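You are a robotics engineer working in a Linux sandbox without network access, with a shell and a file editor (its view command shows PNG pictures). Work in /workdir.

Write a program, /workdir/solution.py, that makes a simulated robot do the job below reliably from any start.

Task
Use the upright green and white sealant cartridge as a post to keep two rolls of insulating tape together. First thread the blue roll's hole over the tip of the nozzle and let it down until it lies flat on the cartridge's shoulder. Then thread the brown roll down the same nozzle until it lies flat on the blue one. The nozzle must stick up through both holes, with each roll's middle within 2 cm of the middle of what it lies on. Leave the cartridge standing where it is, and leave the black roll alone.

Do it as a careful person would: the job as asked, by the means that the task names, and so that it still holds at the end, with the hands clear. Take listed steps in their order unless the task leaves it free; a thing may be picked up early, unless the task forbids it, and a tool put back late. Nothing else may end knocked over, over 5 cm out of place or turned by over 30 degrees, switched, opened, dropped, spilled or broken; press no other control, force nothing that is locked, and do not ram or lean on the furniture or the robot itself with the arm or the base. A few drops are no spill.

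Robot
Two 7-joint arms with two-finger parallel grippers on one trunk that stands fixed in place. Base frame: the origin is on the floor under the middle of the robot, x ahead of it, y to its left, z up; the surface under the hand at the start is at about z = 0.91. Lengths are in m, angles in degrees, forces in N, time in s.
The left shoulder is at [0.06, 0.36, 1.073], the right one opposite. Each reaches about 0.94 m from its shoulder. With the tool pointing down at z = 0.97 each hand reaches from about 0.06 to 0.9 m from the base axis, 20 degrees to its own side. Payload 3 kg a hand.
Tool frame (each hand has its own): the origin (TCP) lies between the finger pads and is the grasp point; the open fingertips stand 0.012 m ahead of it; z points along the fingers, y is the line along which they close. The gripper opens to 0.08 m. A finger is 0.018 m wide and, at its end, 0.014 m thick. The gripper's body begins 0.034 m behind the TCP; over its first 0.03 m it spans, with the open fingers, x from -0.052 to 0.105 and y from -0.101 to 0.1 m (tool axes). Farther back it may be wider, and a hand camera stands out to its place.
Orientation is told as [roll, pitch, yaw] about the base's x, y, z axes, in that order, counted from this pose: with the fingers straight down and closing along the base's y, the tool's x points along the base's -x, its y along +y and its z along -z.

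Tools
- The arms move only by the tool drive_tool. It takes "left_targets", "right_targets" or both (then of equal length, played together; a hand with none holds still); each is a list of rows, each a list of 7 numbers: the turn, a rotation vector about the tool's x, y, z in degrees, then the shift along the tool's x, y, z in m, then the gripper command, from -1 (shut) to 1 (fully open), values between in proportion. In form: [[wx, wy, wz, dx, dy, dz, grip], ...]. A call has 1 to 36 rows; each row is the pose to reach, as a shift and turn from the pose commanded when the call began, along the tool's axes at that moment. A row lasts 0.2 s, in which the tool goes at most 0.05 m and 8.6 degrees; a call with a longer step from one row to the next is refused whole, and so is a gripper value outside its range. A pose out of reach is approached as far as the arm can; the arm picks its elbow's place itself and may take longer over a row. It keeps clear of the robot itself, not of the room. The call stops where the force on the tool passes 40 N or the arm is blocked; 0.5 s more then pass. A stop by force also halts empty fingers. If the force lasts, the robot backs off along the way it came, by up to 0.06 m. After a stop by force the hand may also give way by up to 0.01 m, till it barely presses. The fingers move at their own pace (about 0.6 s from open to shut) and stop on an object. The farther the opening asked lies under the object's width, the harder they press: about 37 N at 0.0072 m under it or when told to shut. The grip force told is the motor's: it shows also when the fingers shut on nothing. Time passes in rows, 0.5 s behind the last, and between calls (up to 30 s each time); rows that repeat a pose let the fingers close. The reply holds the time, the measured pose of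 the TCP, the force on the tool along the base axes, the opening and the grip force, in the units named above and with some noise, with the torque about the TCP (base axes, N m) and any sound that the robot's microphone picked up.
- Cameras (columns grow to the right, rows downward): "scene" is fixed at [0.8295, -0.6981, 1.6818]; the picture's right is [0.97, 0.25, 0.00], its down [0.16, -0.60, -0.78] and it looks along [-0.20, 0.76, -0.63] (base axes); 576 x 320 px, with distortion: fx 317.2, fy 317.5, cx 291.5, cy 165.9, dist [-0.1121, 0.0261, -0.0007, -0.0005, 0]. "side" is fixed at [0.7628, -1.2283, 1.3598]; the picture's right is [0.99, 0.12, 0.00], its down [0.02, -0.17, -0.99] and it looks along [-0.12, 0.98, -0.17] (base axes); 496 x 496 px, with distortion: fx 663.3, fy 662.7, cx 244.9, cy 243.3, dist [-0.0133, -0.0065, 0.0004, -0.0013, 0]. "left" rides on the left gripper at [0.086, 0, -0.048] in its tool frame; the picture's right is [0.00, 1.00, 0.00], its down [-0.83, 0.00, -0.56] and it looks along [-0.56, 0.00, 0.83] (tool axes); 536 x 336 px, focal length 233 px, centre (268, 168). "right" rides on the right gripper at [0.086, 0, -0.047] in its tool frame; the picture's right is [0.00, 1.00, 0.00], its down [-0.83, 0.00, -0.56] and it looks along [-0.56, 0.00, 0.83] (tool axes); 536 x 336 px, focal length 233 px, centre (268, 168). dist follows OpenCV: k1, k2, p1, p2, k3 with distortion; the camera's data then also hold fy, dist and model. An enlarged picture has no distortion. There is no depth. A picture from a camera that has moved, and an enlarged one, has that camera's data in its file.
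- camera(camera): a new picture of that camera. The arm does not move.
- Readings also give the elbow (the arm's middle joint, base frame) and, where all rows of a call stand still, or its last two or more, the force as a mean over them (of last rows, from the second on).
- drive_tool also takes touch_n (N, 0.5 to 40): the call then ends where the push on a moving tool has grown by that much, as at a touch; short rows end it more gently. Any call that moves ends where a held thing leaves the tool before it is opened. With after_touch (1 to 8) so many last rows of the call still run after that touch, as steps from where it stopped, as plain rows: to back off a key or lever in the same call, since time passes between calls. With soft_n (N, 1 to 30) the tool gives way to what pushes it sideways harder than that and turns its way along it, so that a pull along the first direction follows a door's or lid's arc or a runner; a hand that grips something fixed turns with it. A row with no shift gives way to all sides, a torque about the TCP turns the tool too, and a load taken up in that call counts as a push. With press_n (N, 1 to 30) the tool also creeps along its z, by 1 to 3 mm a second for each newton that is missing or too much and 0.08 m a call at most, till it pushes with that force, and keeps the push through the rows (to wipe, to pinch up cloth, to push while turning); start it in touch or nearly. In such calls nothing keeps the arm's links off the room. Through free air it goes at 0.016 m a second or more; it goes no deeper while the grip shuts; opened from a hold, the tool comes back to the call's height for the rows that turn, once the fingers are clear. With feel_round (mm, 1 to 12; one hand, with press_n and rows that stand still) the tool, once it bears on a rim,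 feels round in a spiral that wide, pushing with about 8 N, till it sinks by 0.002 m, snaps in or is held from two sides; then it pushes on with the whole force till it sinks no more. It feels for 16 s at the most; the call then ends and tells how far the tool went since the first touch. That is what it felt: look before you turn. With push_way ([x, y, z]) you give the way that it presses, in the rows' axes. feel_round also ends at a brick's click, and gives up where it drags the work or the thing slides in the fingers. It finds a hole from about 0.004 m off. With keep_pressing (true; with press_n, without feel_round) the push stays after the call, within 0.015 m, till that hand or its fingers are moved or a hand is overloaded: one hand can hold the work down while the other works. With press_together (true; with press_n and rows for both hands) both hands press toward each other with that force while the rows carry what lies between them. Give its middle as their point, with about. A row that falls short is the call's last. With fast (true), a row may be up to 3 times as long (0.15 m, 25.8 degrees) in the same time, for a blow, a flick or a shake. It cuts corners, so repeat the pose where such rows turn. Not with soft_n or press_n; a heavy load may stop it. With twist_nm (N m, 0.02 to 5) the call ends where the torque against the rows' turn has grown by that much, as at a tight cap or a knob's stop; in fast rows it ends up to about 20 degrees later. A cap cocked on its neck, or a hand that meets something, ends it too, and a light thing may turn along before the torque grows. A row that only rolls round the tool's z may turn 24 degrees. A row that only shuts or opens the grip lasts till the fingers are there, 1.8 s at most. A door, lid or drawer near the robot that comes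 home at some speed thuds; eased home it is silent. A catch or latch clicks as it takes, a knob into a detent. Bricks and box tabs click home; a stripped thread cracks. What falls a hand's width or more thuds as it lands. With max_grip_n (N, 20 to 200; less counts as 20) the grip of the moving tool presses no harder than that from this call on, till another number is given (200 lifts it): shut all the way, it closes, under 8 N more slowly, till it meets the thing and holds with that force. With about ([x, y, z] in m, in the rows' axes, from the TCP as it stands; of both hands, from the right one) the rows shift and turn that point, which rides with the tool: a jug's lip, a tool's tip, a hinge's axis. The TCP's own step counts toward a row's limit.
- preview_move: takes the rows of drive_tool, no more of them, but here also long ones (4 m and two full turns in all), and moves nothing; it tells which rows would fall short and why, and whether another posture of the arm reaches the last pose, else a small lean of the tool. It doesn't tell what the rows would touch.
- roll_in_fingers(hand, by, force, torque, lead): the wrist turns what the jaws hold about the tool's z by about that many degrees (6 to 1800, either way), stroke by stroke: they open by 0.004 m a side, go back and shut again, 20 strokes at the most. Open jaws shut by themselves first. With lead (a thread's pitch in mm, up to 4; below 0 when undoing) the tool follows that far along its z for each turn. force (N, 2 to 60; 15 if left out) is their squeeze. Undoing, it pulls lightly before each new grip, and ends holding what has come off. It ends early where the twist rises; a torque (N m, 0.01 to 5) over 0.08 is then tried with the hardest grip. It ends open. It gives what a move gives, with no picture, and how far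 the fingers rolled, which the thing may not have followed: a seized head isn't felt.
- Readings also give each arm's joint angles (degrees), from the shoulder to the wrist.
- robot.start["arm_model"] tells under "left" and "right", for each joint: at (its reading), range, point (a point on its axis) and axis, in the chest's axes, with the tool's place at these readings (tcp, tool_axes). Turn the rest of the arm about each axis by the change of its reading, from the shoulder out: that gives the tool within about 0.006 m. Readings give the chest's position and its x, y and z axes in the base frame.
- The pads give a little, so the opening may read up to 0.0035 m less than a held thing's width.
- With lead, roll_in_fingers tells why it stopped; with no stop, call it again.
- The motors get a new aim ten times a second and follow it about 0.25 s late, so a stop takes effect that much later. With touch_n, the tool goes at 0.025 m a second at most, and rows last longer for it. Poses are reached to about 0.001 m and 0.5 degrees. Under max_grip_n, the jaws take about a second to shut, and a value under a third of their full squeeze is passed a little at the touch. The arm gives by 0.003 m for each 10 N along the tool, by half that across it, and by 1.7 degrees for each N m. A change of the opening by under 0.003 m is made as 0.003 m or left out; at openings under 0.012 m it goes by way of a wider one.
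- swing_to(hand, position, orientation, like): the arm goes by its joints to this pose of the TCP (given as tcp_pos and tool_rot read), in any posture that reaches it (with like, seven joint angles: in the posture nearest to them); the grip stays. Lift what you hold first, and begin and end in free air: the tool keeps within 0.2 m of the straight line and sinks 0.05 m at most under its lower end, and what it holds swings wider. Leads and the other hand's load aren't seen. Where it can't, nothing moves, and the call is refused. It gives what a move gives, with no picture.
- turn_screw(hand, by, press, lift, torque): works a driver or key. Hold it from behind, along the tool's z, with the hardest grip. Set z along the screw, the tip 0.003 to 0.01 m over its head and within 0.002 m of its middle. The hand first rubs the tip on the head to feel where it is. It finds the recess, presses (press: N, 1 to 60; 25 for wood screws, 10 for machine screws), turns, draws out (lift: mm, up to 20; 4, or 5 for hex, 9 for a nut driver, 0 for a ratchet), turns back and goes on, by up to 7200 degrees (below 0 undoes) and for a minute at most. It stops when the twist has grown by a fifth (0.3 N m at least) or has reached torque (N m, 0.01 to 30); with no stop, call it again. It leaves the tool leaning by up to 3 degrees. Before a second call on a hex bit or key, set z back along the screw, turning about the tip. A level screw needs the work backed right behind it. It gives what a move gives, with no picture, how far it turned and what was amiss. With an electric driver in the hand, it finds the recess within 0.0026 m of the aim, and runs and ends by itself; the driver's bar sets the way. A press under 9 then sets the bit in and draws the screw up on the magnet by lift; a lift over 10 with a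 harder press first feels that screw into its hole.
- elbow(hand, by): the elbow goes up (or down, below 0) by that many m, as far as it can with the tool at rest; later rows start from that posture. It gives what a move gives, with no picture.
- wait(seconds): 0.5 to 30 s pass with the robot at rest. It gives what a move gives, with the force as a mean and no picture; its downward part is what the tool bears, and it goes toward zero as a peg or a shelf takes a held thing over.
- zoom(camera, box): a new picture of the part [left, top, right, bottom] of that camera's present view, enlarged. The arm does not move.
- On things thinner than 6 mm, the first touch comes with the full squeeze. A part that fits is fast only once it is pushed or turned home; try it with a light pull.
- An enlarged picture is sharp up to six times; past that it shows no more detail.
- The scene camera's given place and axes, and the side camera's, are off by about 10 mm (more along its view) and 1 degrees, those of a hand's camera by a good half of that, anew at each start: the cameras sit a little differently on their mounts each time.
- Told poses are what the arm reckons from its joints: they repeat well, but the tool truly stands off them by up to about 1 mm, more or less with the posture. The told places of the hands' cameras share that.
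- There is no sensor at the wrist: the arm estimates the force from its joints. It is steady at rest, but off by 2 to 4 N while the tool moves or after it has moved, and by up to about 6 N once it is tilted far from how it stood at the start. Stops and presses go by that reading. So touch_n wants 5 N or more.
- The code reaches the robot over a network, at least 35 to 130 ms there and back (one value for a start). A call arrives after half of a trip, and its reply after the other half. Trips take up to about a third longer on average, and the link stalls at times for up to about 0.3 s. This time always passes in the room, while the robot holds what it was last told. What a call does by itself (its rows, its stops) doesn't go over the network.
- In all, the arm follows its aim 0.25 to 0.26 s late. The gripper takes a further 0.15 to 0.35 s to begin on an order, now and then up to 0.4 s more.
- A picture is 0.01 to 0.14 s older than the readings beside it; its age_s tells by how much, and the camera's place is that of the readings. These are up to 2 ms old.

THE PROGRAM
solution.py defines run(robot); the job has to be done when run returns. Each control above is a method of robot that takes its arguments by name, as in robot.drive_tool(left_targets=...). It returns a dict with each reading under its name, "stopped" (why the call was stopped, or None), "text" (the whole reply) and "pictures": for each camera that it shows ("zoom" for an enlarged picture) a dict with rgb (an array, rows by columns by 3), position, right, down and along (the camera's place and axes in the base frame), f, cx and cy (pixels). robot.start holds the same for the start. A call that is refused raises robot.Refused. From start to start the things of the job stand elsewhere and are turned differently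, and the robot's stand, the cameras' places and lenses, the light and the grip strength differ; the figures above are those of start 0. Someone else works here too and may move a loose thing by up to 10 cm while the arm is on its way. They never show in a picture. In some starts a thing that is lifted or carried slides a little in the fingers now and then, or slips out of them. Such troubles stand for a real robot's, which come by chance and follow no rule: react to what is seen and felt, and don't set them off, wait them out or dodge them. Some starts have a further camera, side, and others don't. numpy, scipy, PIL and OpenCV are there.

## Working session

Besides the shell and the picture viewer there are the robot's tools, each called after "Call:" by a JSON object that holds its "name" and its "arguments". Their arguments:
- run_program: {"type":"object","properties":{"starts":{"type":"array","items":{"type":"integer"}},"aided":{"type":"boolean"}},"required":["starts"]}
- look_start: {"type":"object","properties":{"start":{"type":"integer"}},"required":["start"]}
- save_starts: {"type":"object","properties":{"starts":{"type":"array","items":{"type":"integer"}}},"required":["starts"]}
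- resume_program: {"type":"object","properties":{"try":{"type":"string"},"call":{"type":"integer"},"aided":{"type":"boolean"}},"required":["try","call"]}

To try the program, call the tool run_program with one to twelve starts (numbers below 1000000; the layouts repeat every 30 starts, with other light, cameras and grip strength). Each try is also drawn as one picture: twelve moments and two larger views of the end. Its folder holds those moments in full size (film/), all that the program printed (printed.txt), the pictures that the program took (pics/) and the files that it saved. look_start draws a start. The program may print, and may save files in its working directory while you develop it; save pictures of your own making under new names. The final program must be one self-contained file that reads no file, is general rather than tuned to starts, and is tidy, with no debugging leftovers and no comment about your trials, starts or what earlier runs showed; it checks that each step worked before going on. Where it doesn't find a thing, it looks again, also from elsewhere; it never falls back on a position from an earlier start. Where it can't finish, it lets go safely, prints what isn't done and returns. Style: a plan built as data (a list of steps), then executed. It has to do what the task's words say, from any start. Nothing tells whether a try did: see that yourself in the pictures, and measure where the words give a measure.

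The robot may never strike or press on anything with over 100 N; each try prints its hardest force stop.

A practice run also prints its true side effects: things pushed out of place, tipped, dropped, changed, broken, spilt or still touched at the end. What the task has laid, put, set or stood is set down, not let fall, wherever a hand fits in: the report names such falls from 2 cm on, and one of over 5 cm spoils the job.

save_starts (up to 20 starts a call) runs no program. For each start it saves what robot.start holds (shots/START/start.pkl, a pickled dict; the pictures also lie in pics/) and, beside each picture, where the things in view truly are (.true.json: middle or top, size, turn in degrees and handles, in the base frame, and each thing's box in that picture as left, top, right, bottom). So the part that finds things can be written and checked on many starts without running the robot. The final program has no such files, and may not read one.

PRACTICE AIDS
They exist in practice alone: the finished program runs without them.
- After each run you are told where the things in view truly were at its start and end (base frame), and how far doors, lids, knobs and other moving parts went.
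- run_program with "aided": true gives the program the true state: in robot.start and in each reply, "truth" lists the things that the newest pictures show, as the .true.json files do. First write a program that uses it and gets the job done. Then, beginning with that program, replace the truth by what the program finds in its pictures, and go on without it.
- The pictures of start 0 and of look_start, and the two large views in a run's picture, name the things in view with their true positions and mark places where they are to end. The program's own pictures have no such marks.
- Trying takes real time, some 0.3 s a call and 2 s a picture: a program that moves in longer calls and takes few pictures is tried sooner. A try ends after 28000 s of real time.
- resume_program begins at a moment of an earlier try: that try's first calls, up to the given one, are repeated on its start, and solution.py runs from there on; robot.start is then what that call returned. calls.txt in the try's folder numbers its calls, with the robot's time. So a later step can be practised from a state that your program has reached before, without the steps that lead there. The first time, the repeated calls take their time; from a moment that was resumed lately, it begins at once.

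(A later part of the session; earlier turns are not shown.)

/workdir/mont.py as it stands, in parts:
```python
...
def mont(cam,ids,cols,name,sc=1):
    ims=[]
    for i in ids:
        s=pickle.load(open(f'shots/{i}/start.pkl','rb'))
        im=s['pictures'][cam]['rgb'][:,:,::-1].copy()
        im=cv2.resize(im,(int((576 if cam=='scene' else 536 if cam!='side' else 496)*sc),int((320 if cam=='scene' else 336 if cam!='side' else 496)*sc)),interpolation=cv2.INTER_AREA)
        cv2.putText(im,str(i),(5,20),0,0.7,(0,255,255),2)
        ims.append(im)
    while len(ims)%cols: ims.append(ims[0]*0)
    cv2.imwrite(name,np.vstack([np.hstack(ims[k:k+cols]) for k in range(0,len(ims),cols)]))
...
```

View /workdir/v/sc0.png

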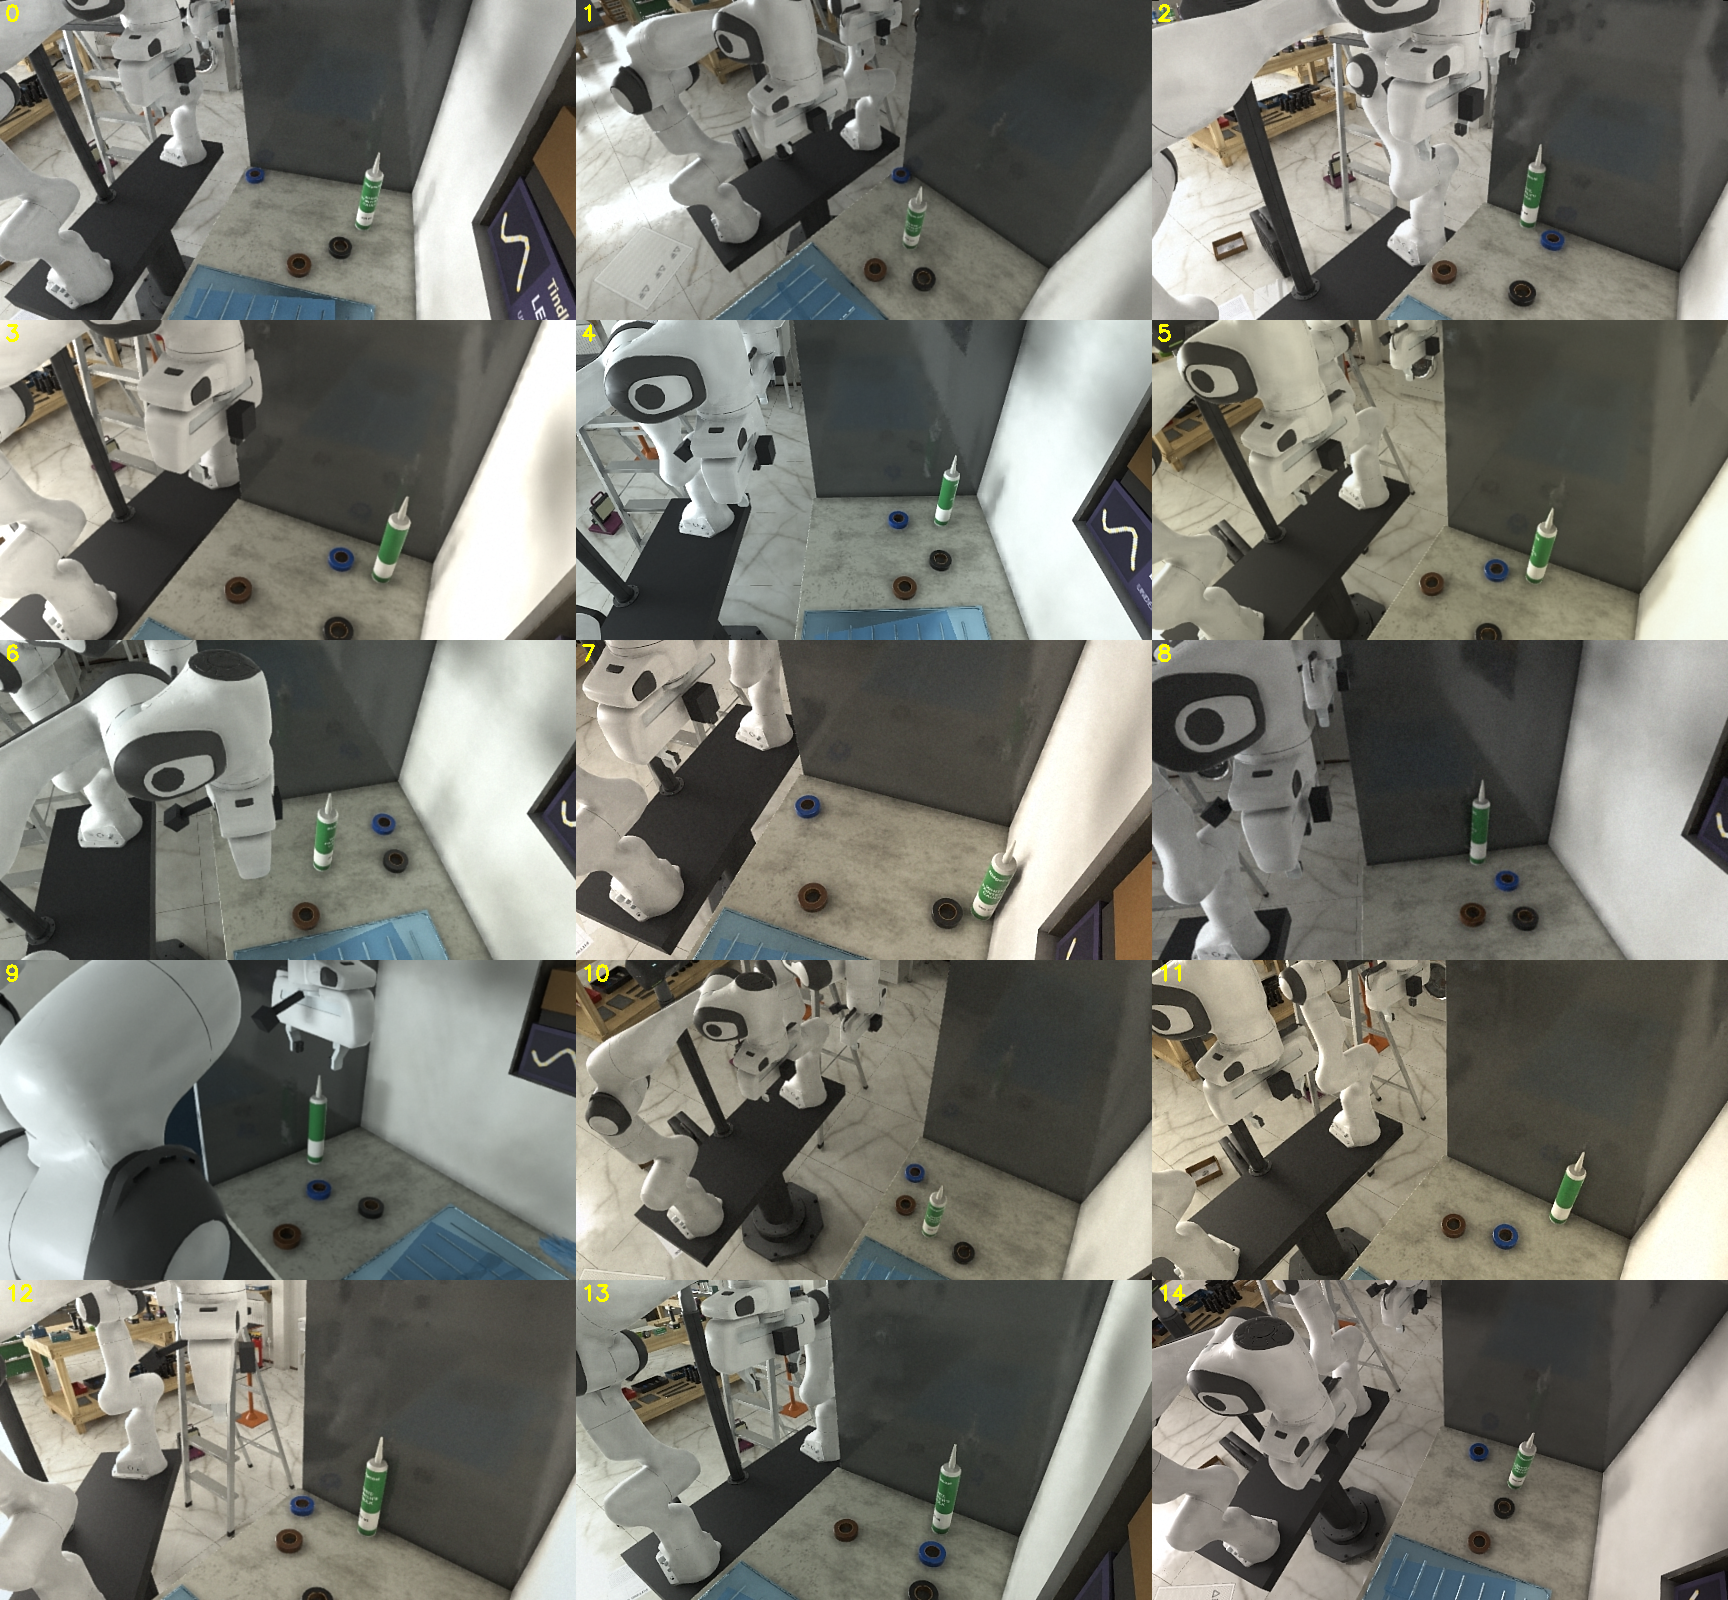

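View /workdir/v/sc1.png

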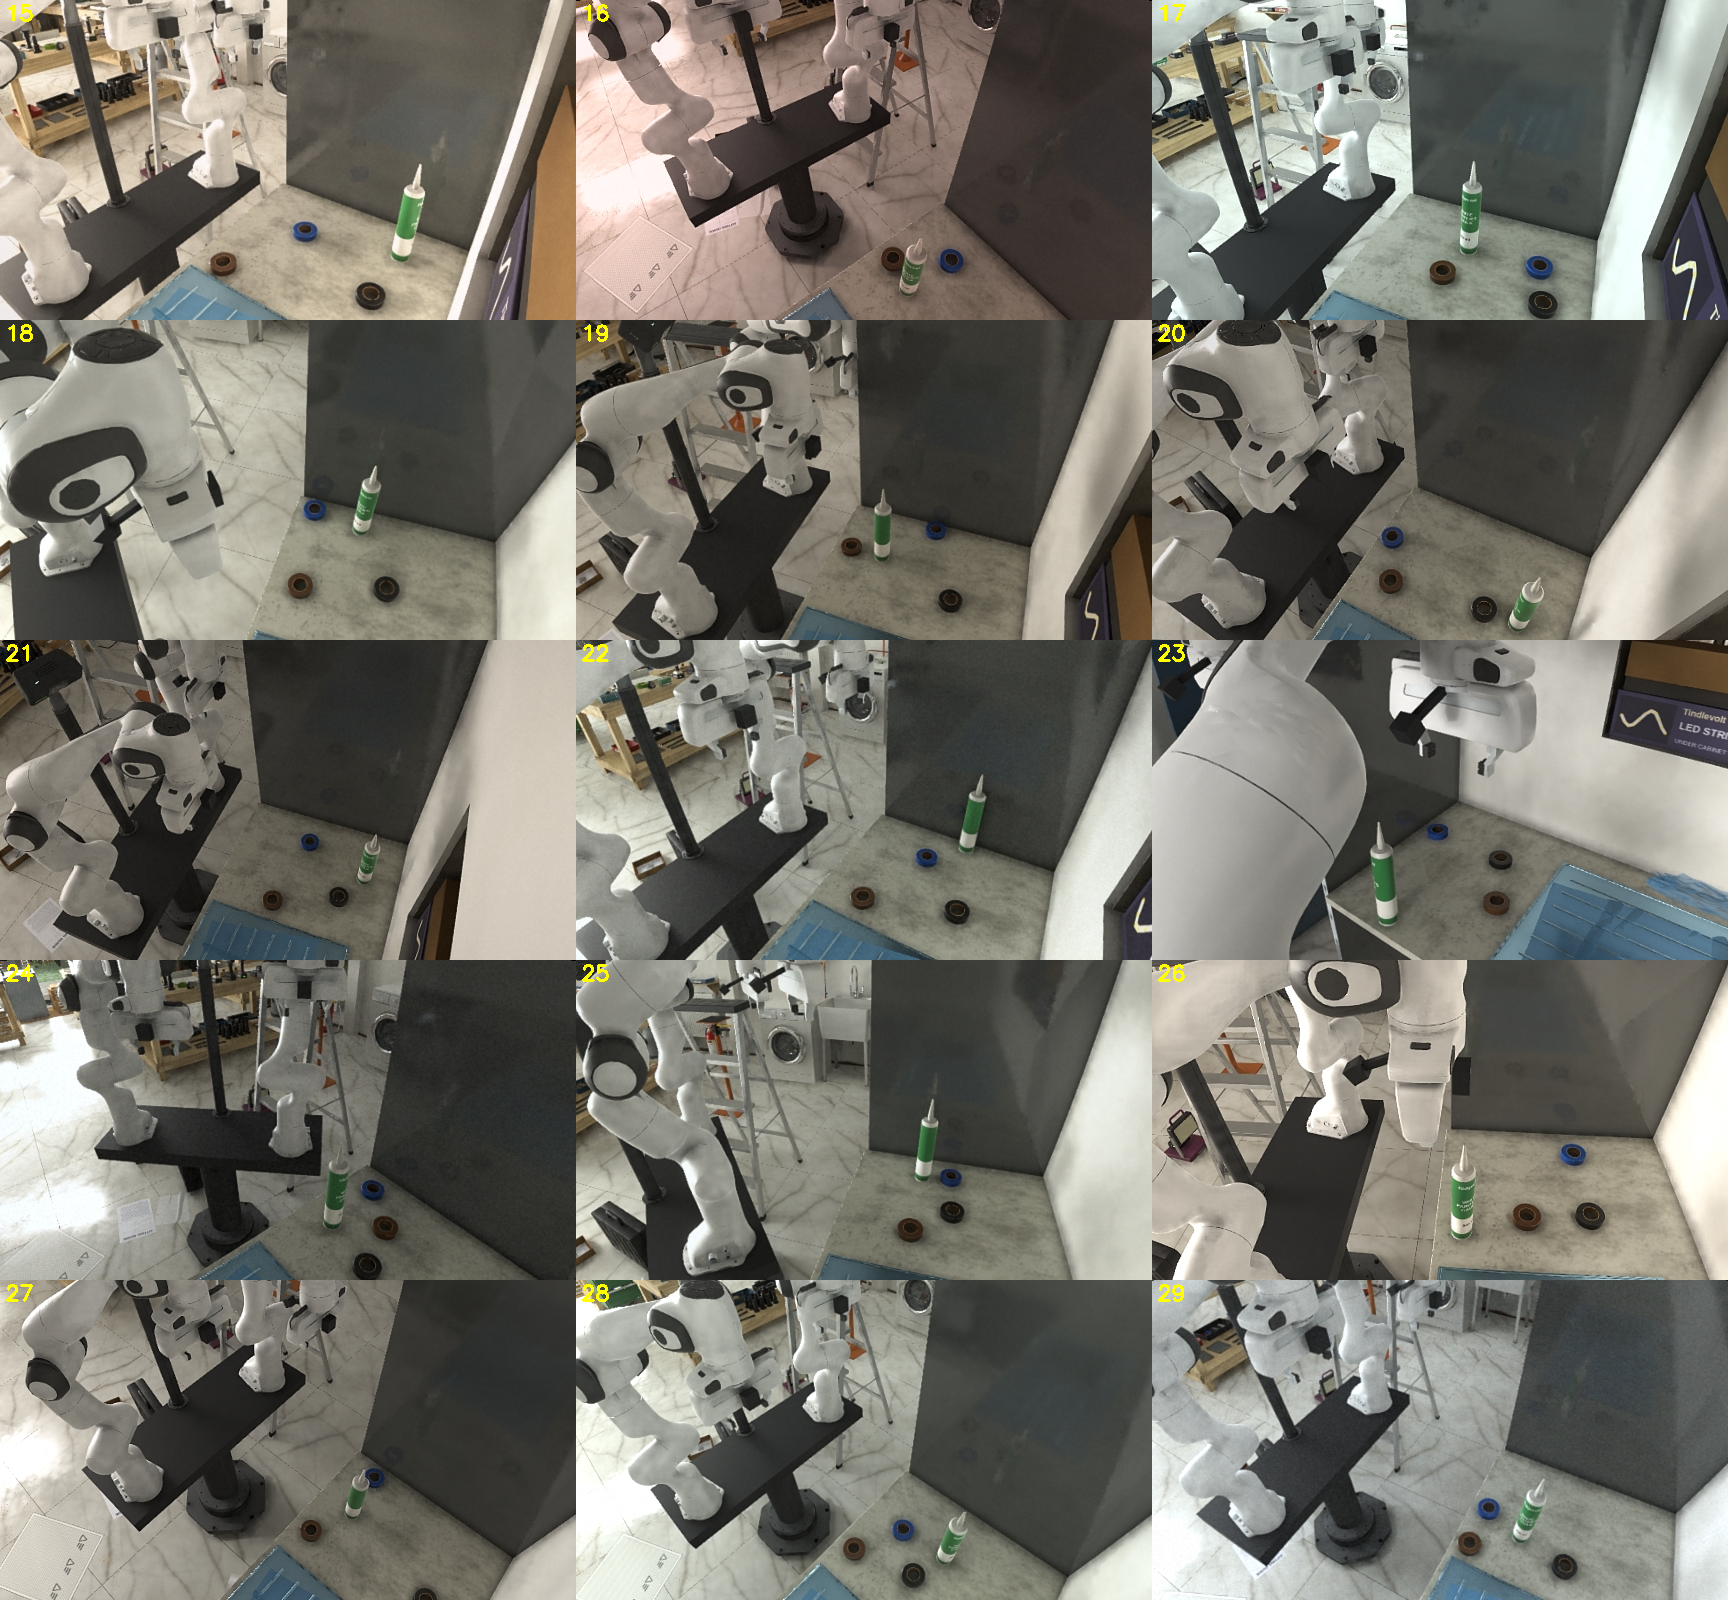

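View /workdir/v/r0.png

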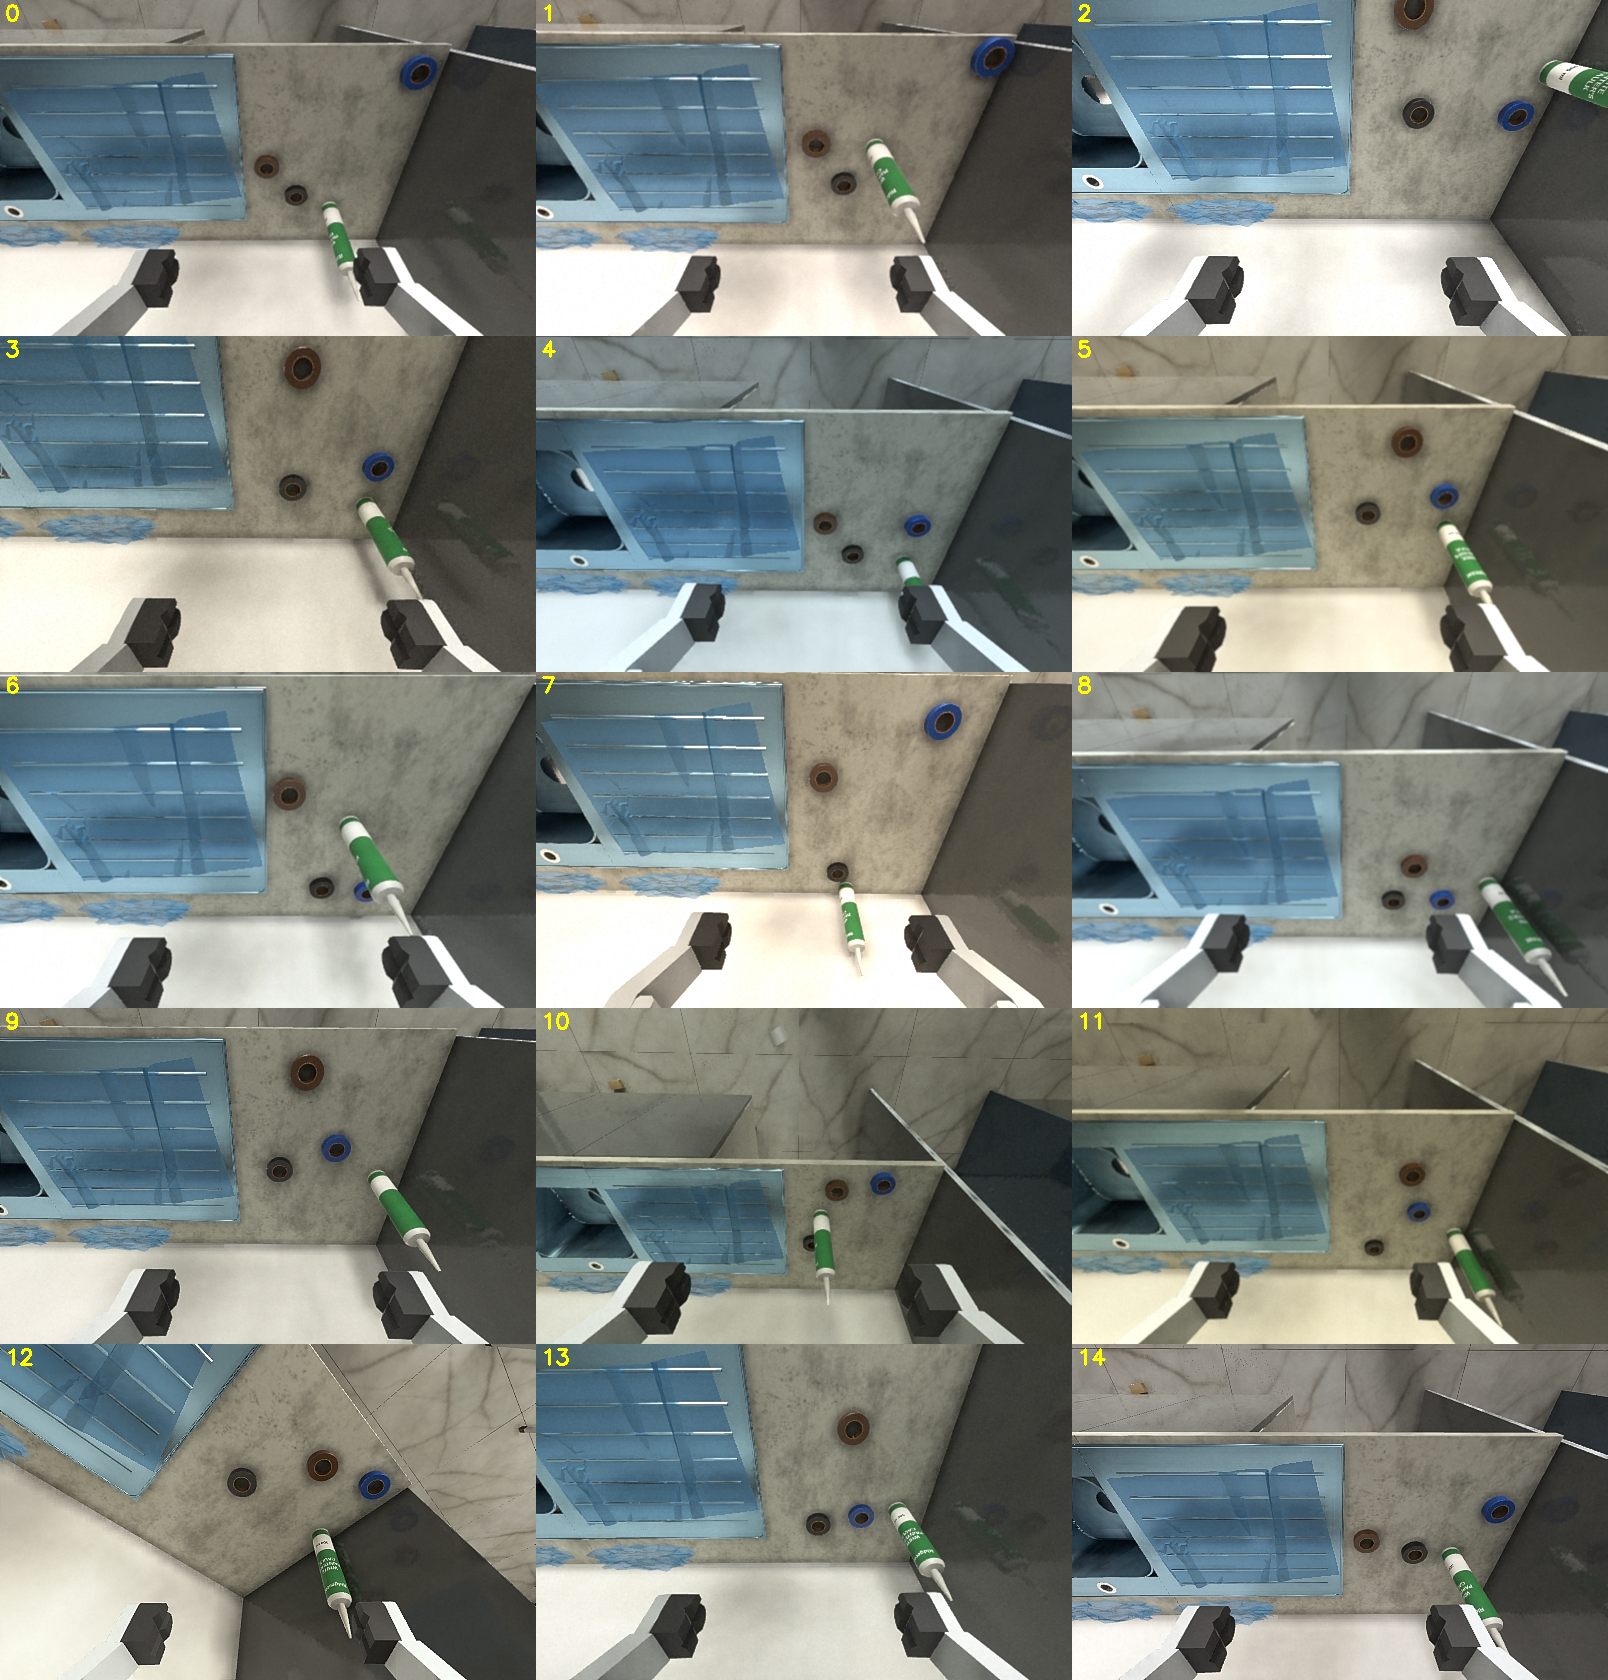

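View /workdir/v/r1.png

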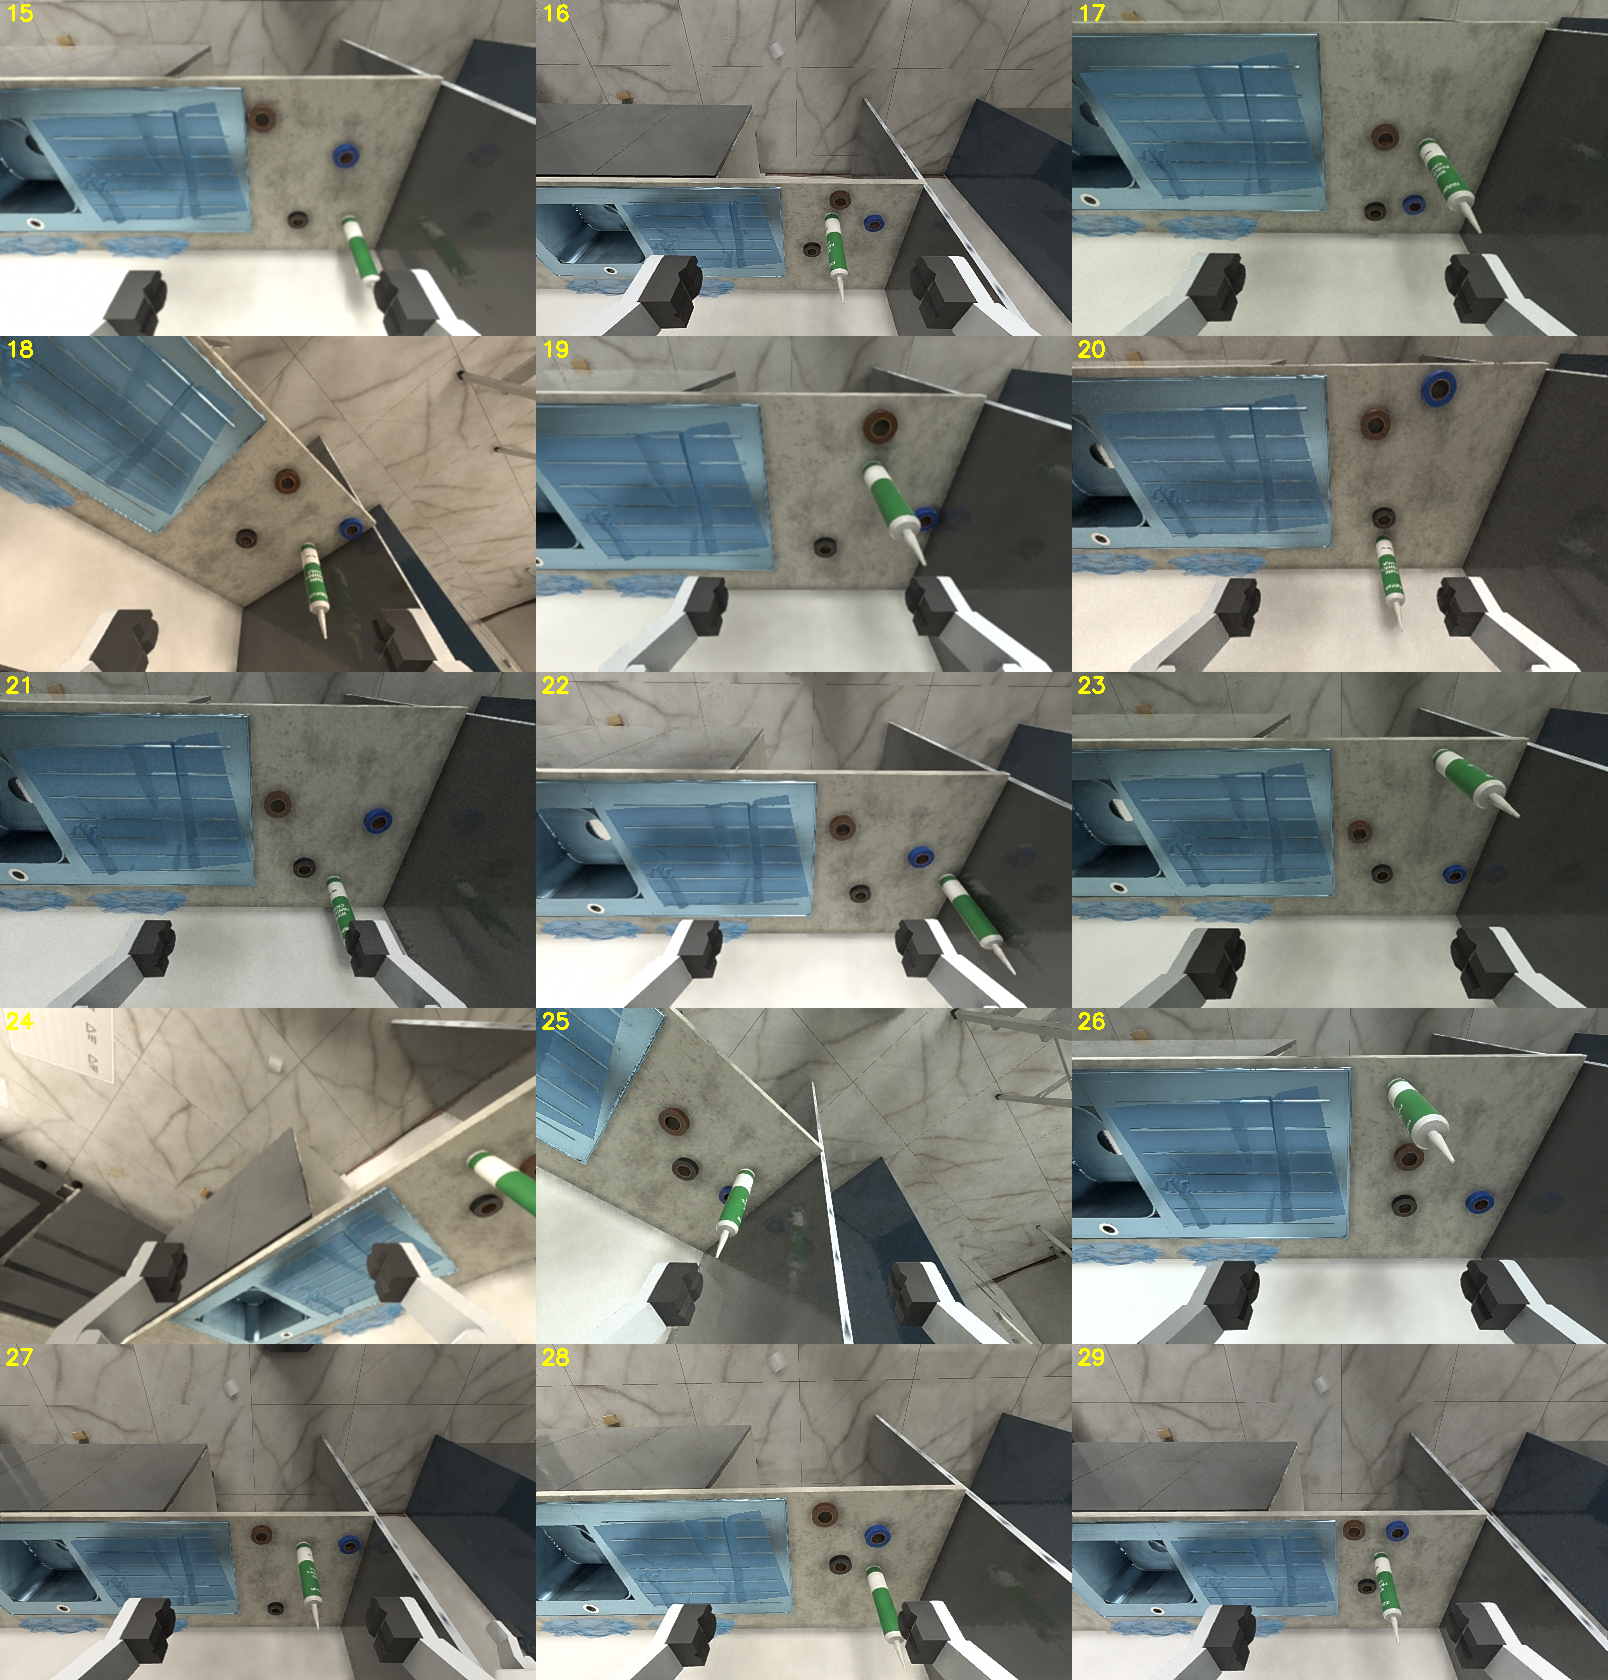

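View /workdir/v/l0.png

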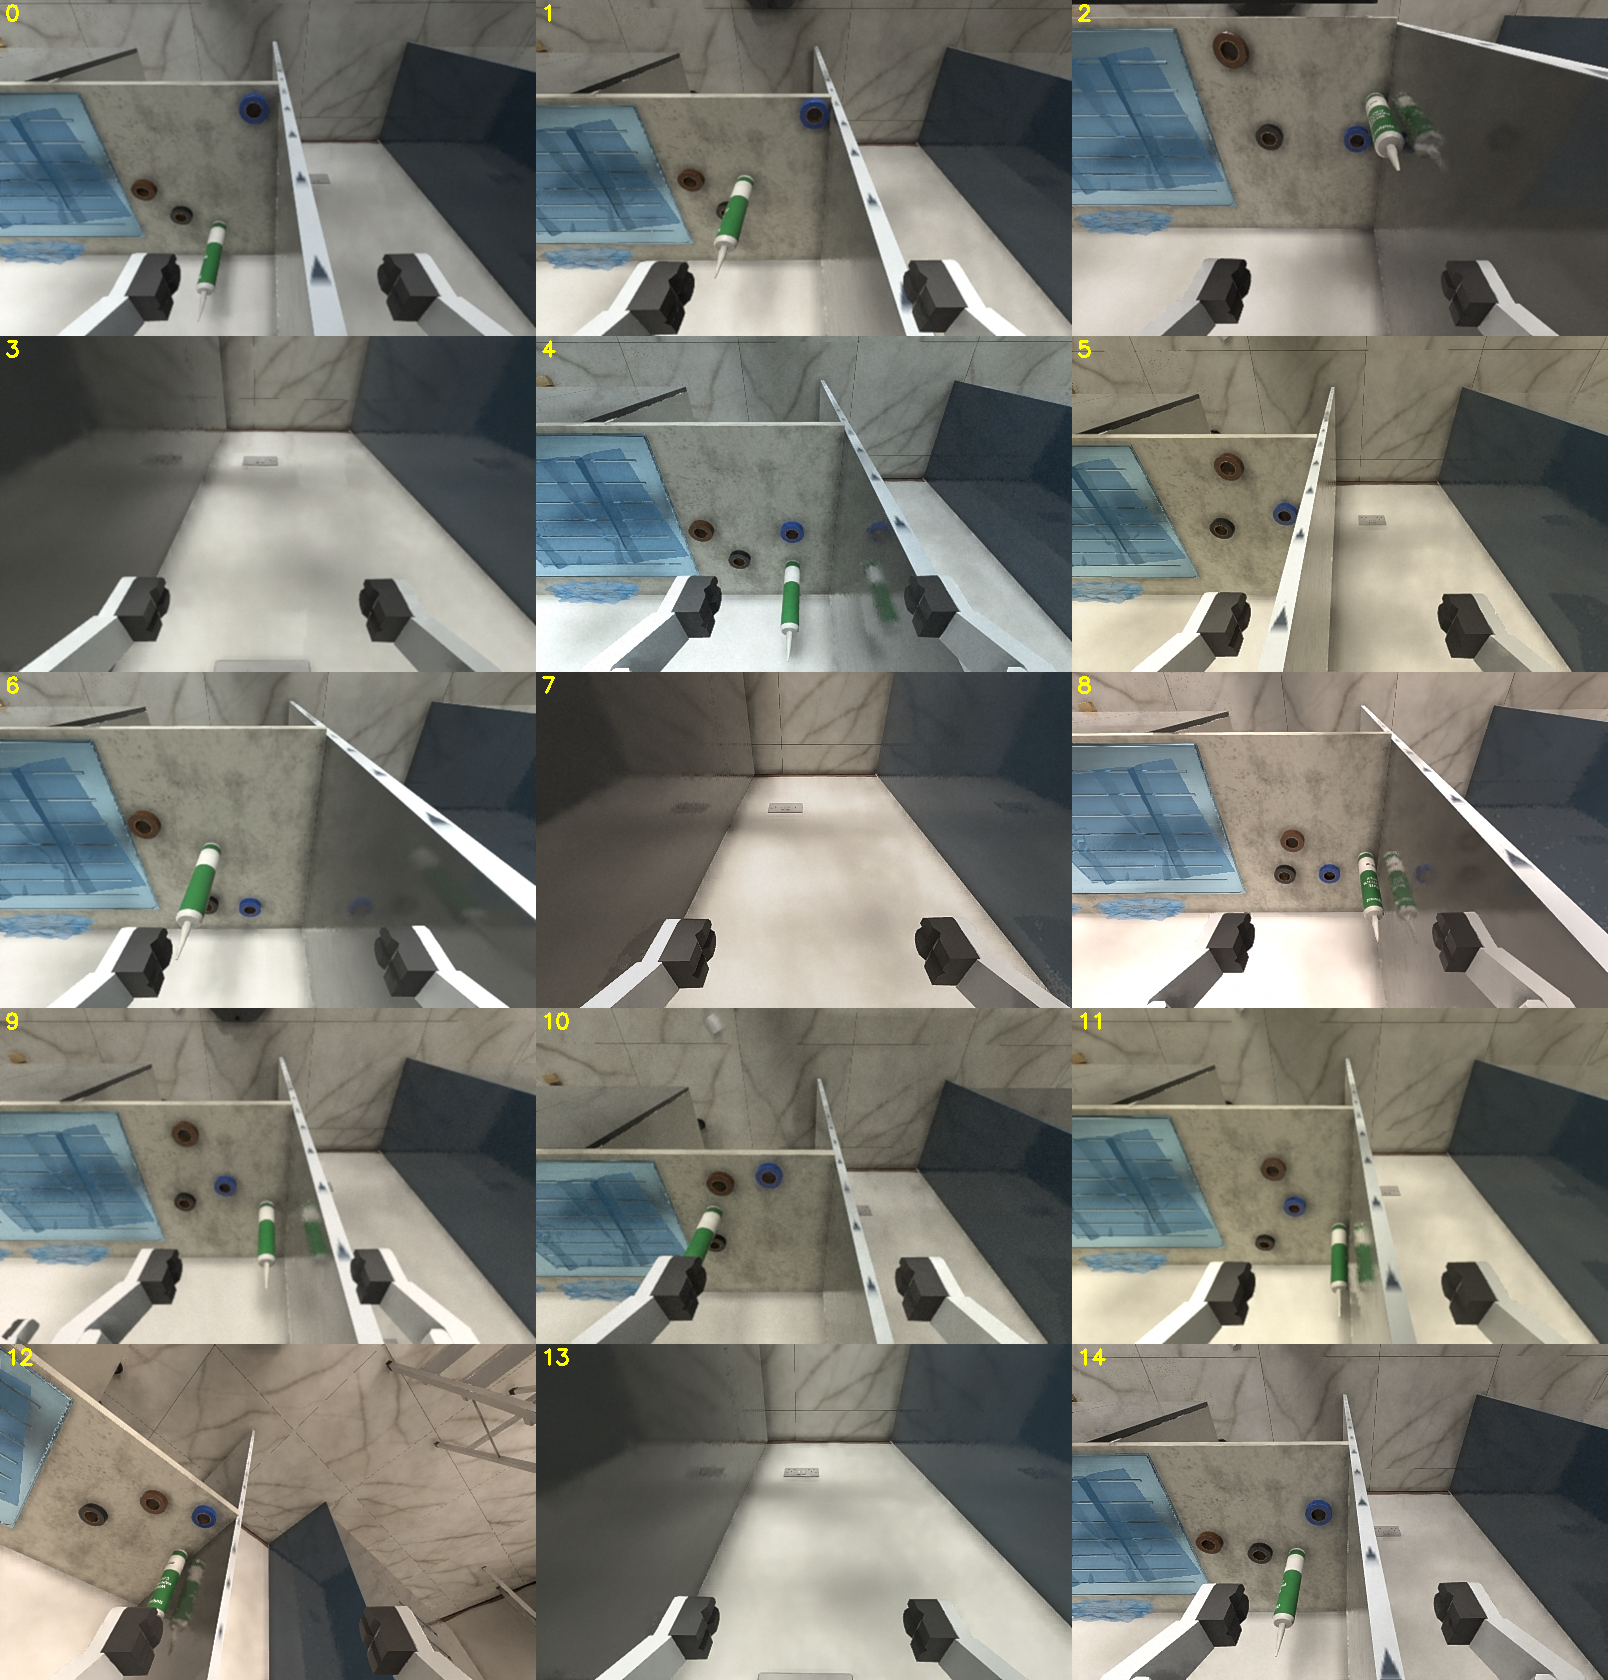

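View /workdir/v/sd0.png

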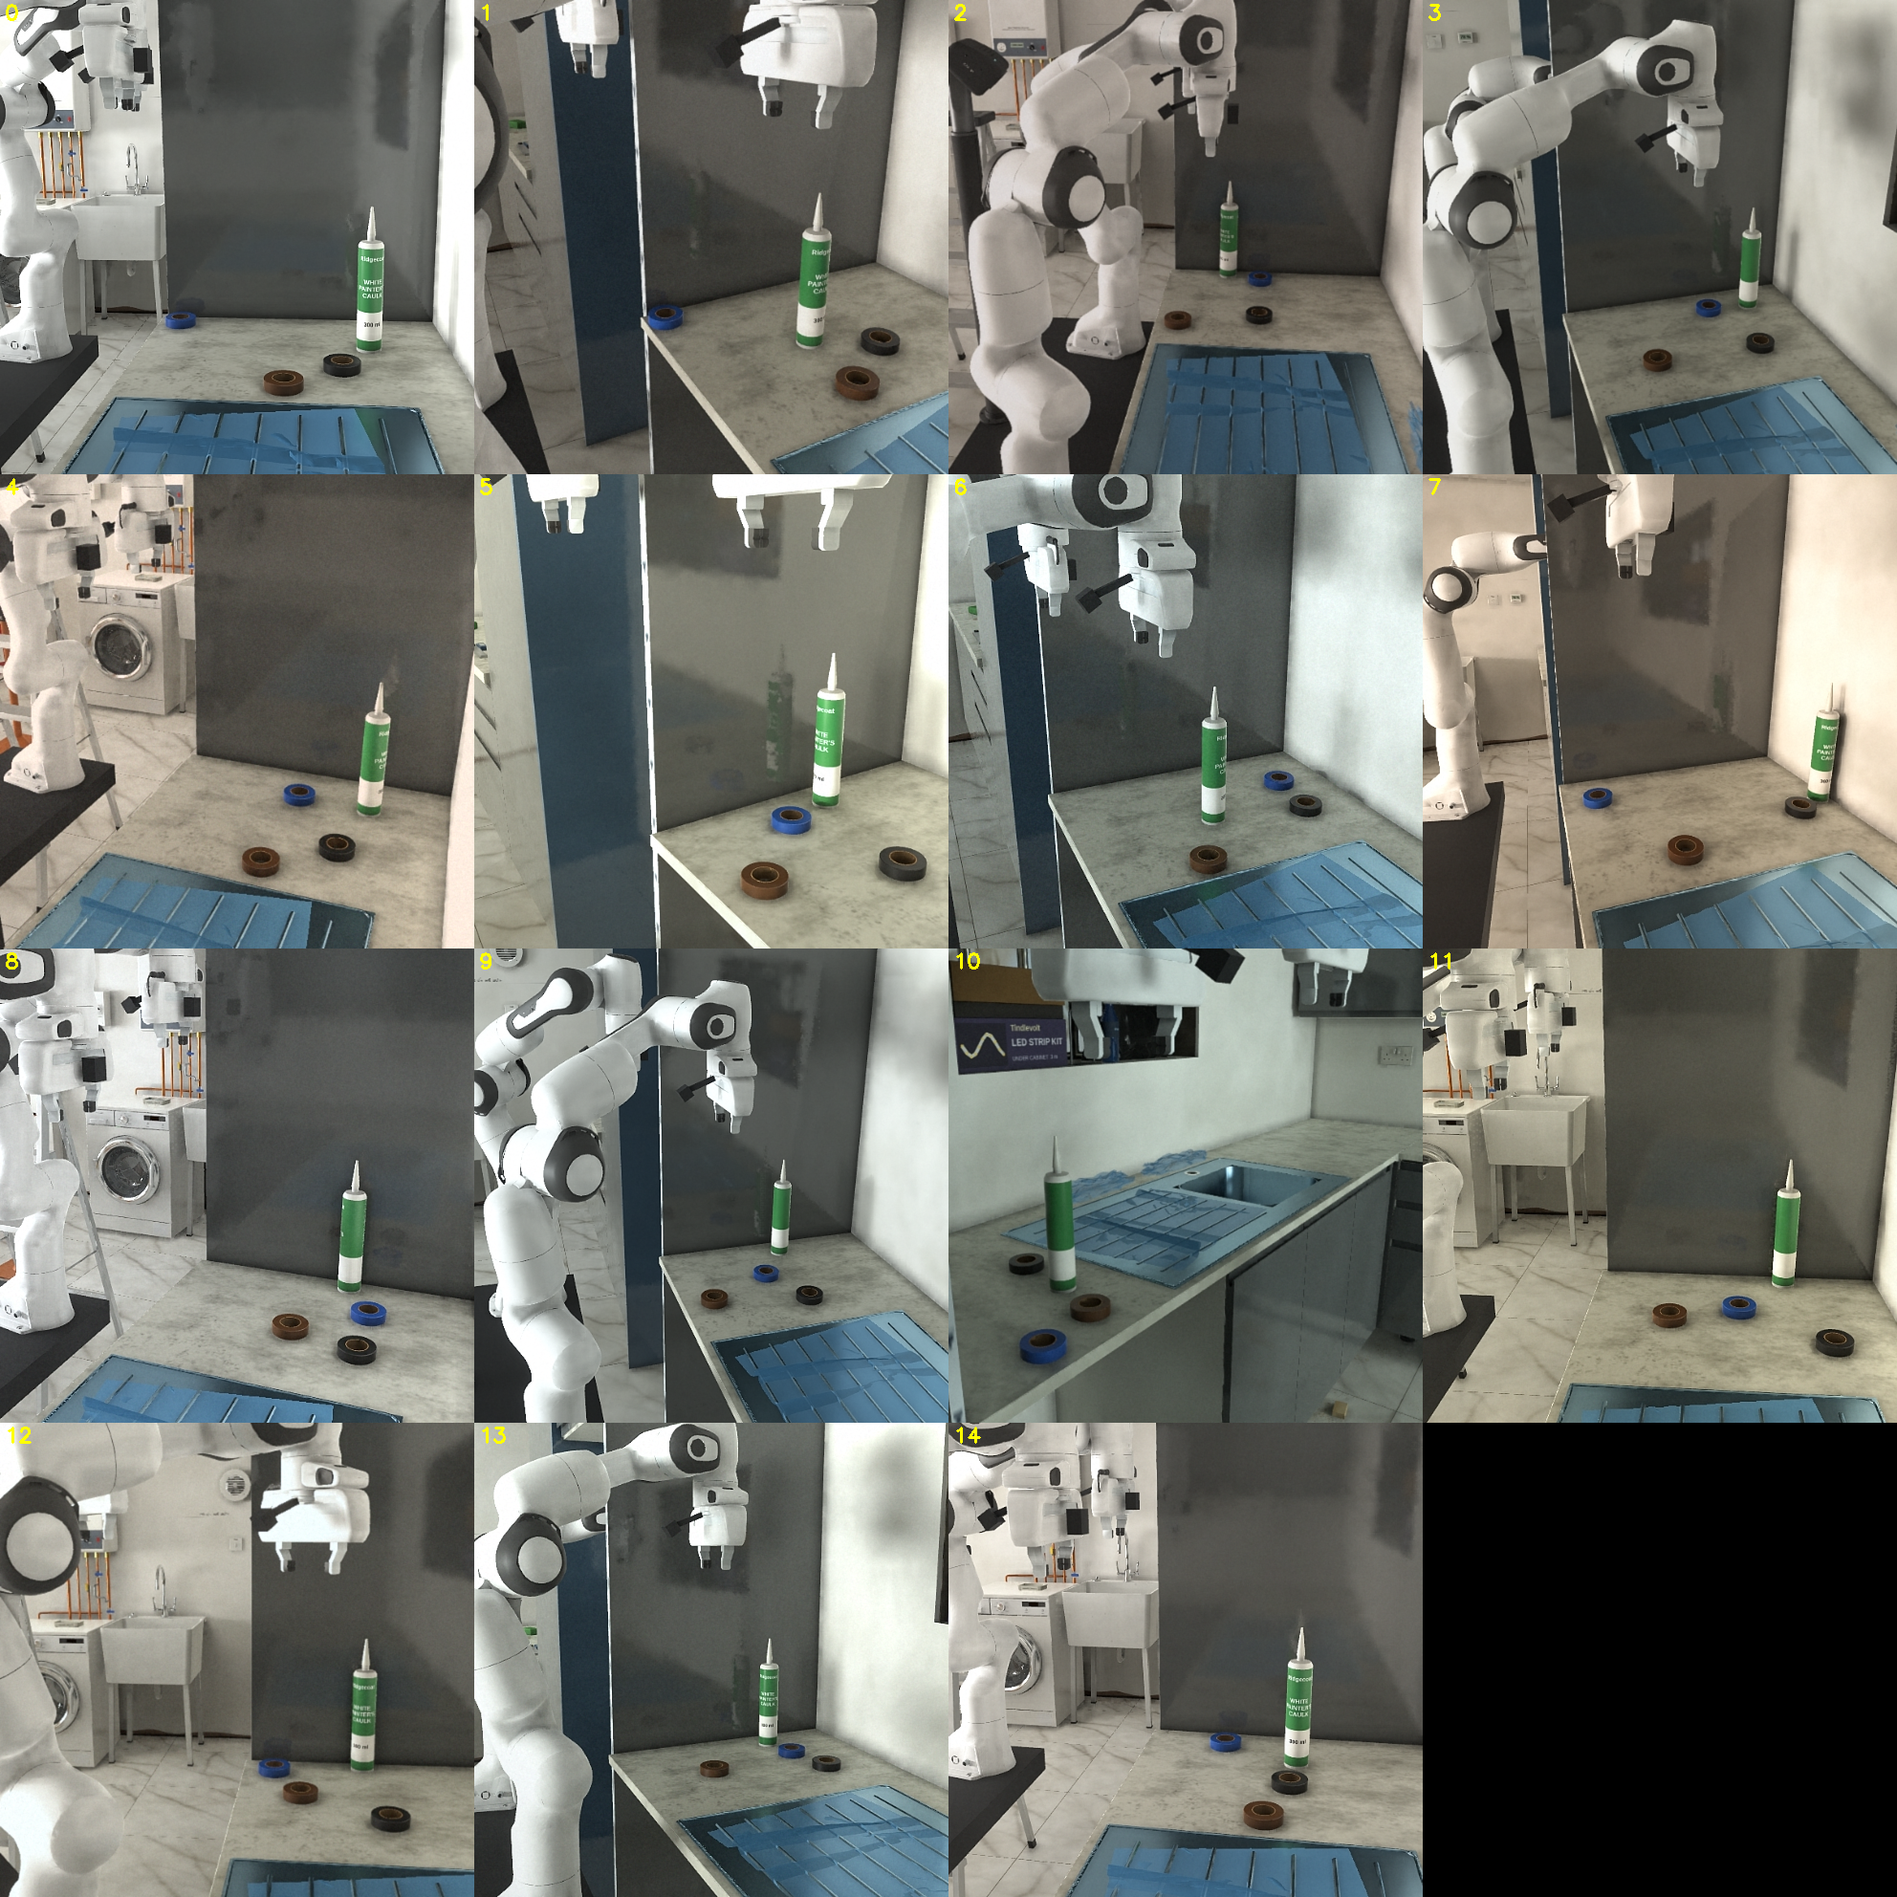

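```bash
cd /workdir; cat > util.py <<'E'
import pickle,numpy as np,cv2,json,glob
def load(i): return pickle.load(open(f'/workdir/shots/{i}/start.pkl','rb'))
def truth(i):
    out={}
    for cam in ['scene','side','right','left']:
        try: T=json.load(open(f'/workdir/shots/{i}/pics/000_{cam}.true.json'))['things']
        except: continue
        if len(T)==3:
            return dict(blue=np.array(T[0]['centre']),cart=np.array(T[1]['centre']),brown=np.array(T[2]['centre']))
def project(p,X):
    d=np.asarray(X,float)-p['position']
    z=d@p['along']; zz=np.where(z>1e-3,z,1e-3)
    x=d@p['right']/zz; y=d@p['down']/zz
    ok=z>1e-3
    if 'dist' in p:
        k1,k2,p1,p2,k3=p['dist']; r2=x*x+y*y
        ok=ok&(r2<1.8)
        g=1+k1*r2+k2*r2**2+k3*r2**3
        x,y=x*g+2*p1*x*y+p2*(r2+2*x*x), y*g+p1*(r2+2*y*y)+2*p2*x*y
    u=p['f']*x+p['cx']; v=p.get('fy',p['f'])*y+p['cy']
    return np.where(ok,u,-1e4),np.where(ok,v,-1e4)
def rectify(p,x0,x1,y0,y1,res,z=0.91):
    xs=np.arange(x1,x0,-res); ys=np.arange(y1,y0,-res)
    X=np.stack(np.broadcast_arrays(xs[:,None],ys[None,:],z),-1)
    u,v=project(p,X)
    return cv2.remap(p['rgb'],(u-.5).astype('f4'),(v-.5).astype('f4'),cv2.INTER_LINEAR)
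E
python3 - <<'E'
from util import *
ims=[]
for i in [0,4,11,12,24,25]:
    s=load(i); row=[]
    for c in ['right','left','scene','side']:
        im=rectify(s['pictures'][c],0.1,1.4,-0.9,0.9,0.004)[:,:,::-1].copy()
        cv2.putText(im,f'{i} {c}',(5,20),0,0.6,(0,255,255),2)
        row.append(im)
    ims.append(np.hstack(row))
cv2.imwrite('v/a.png',np.vstack(ims))
E
```

```text
(no output)
```

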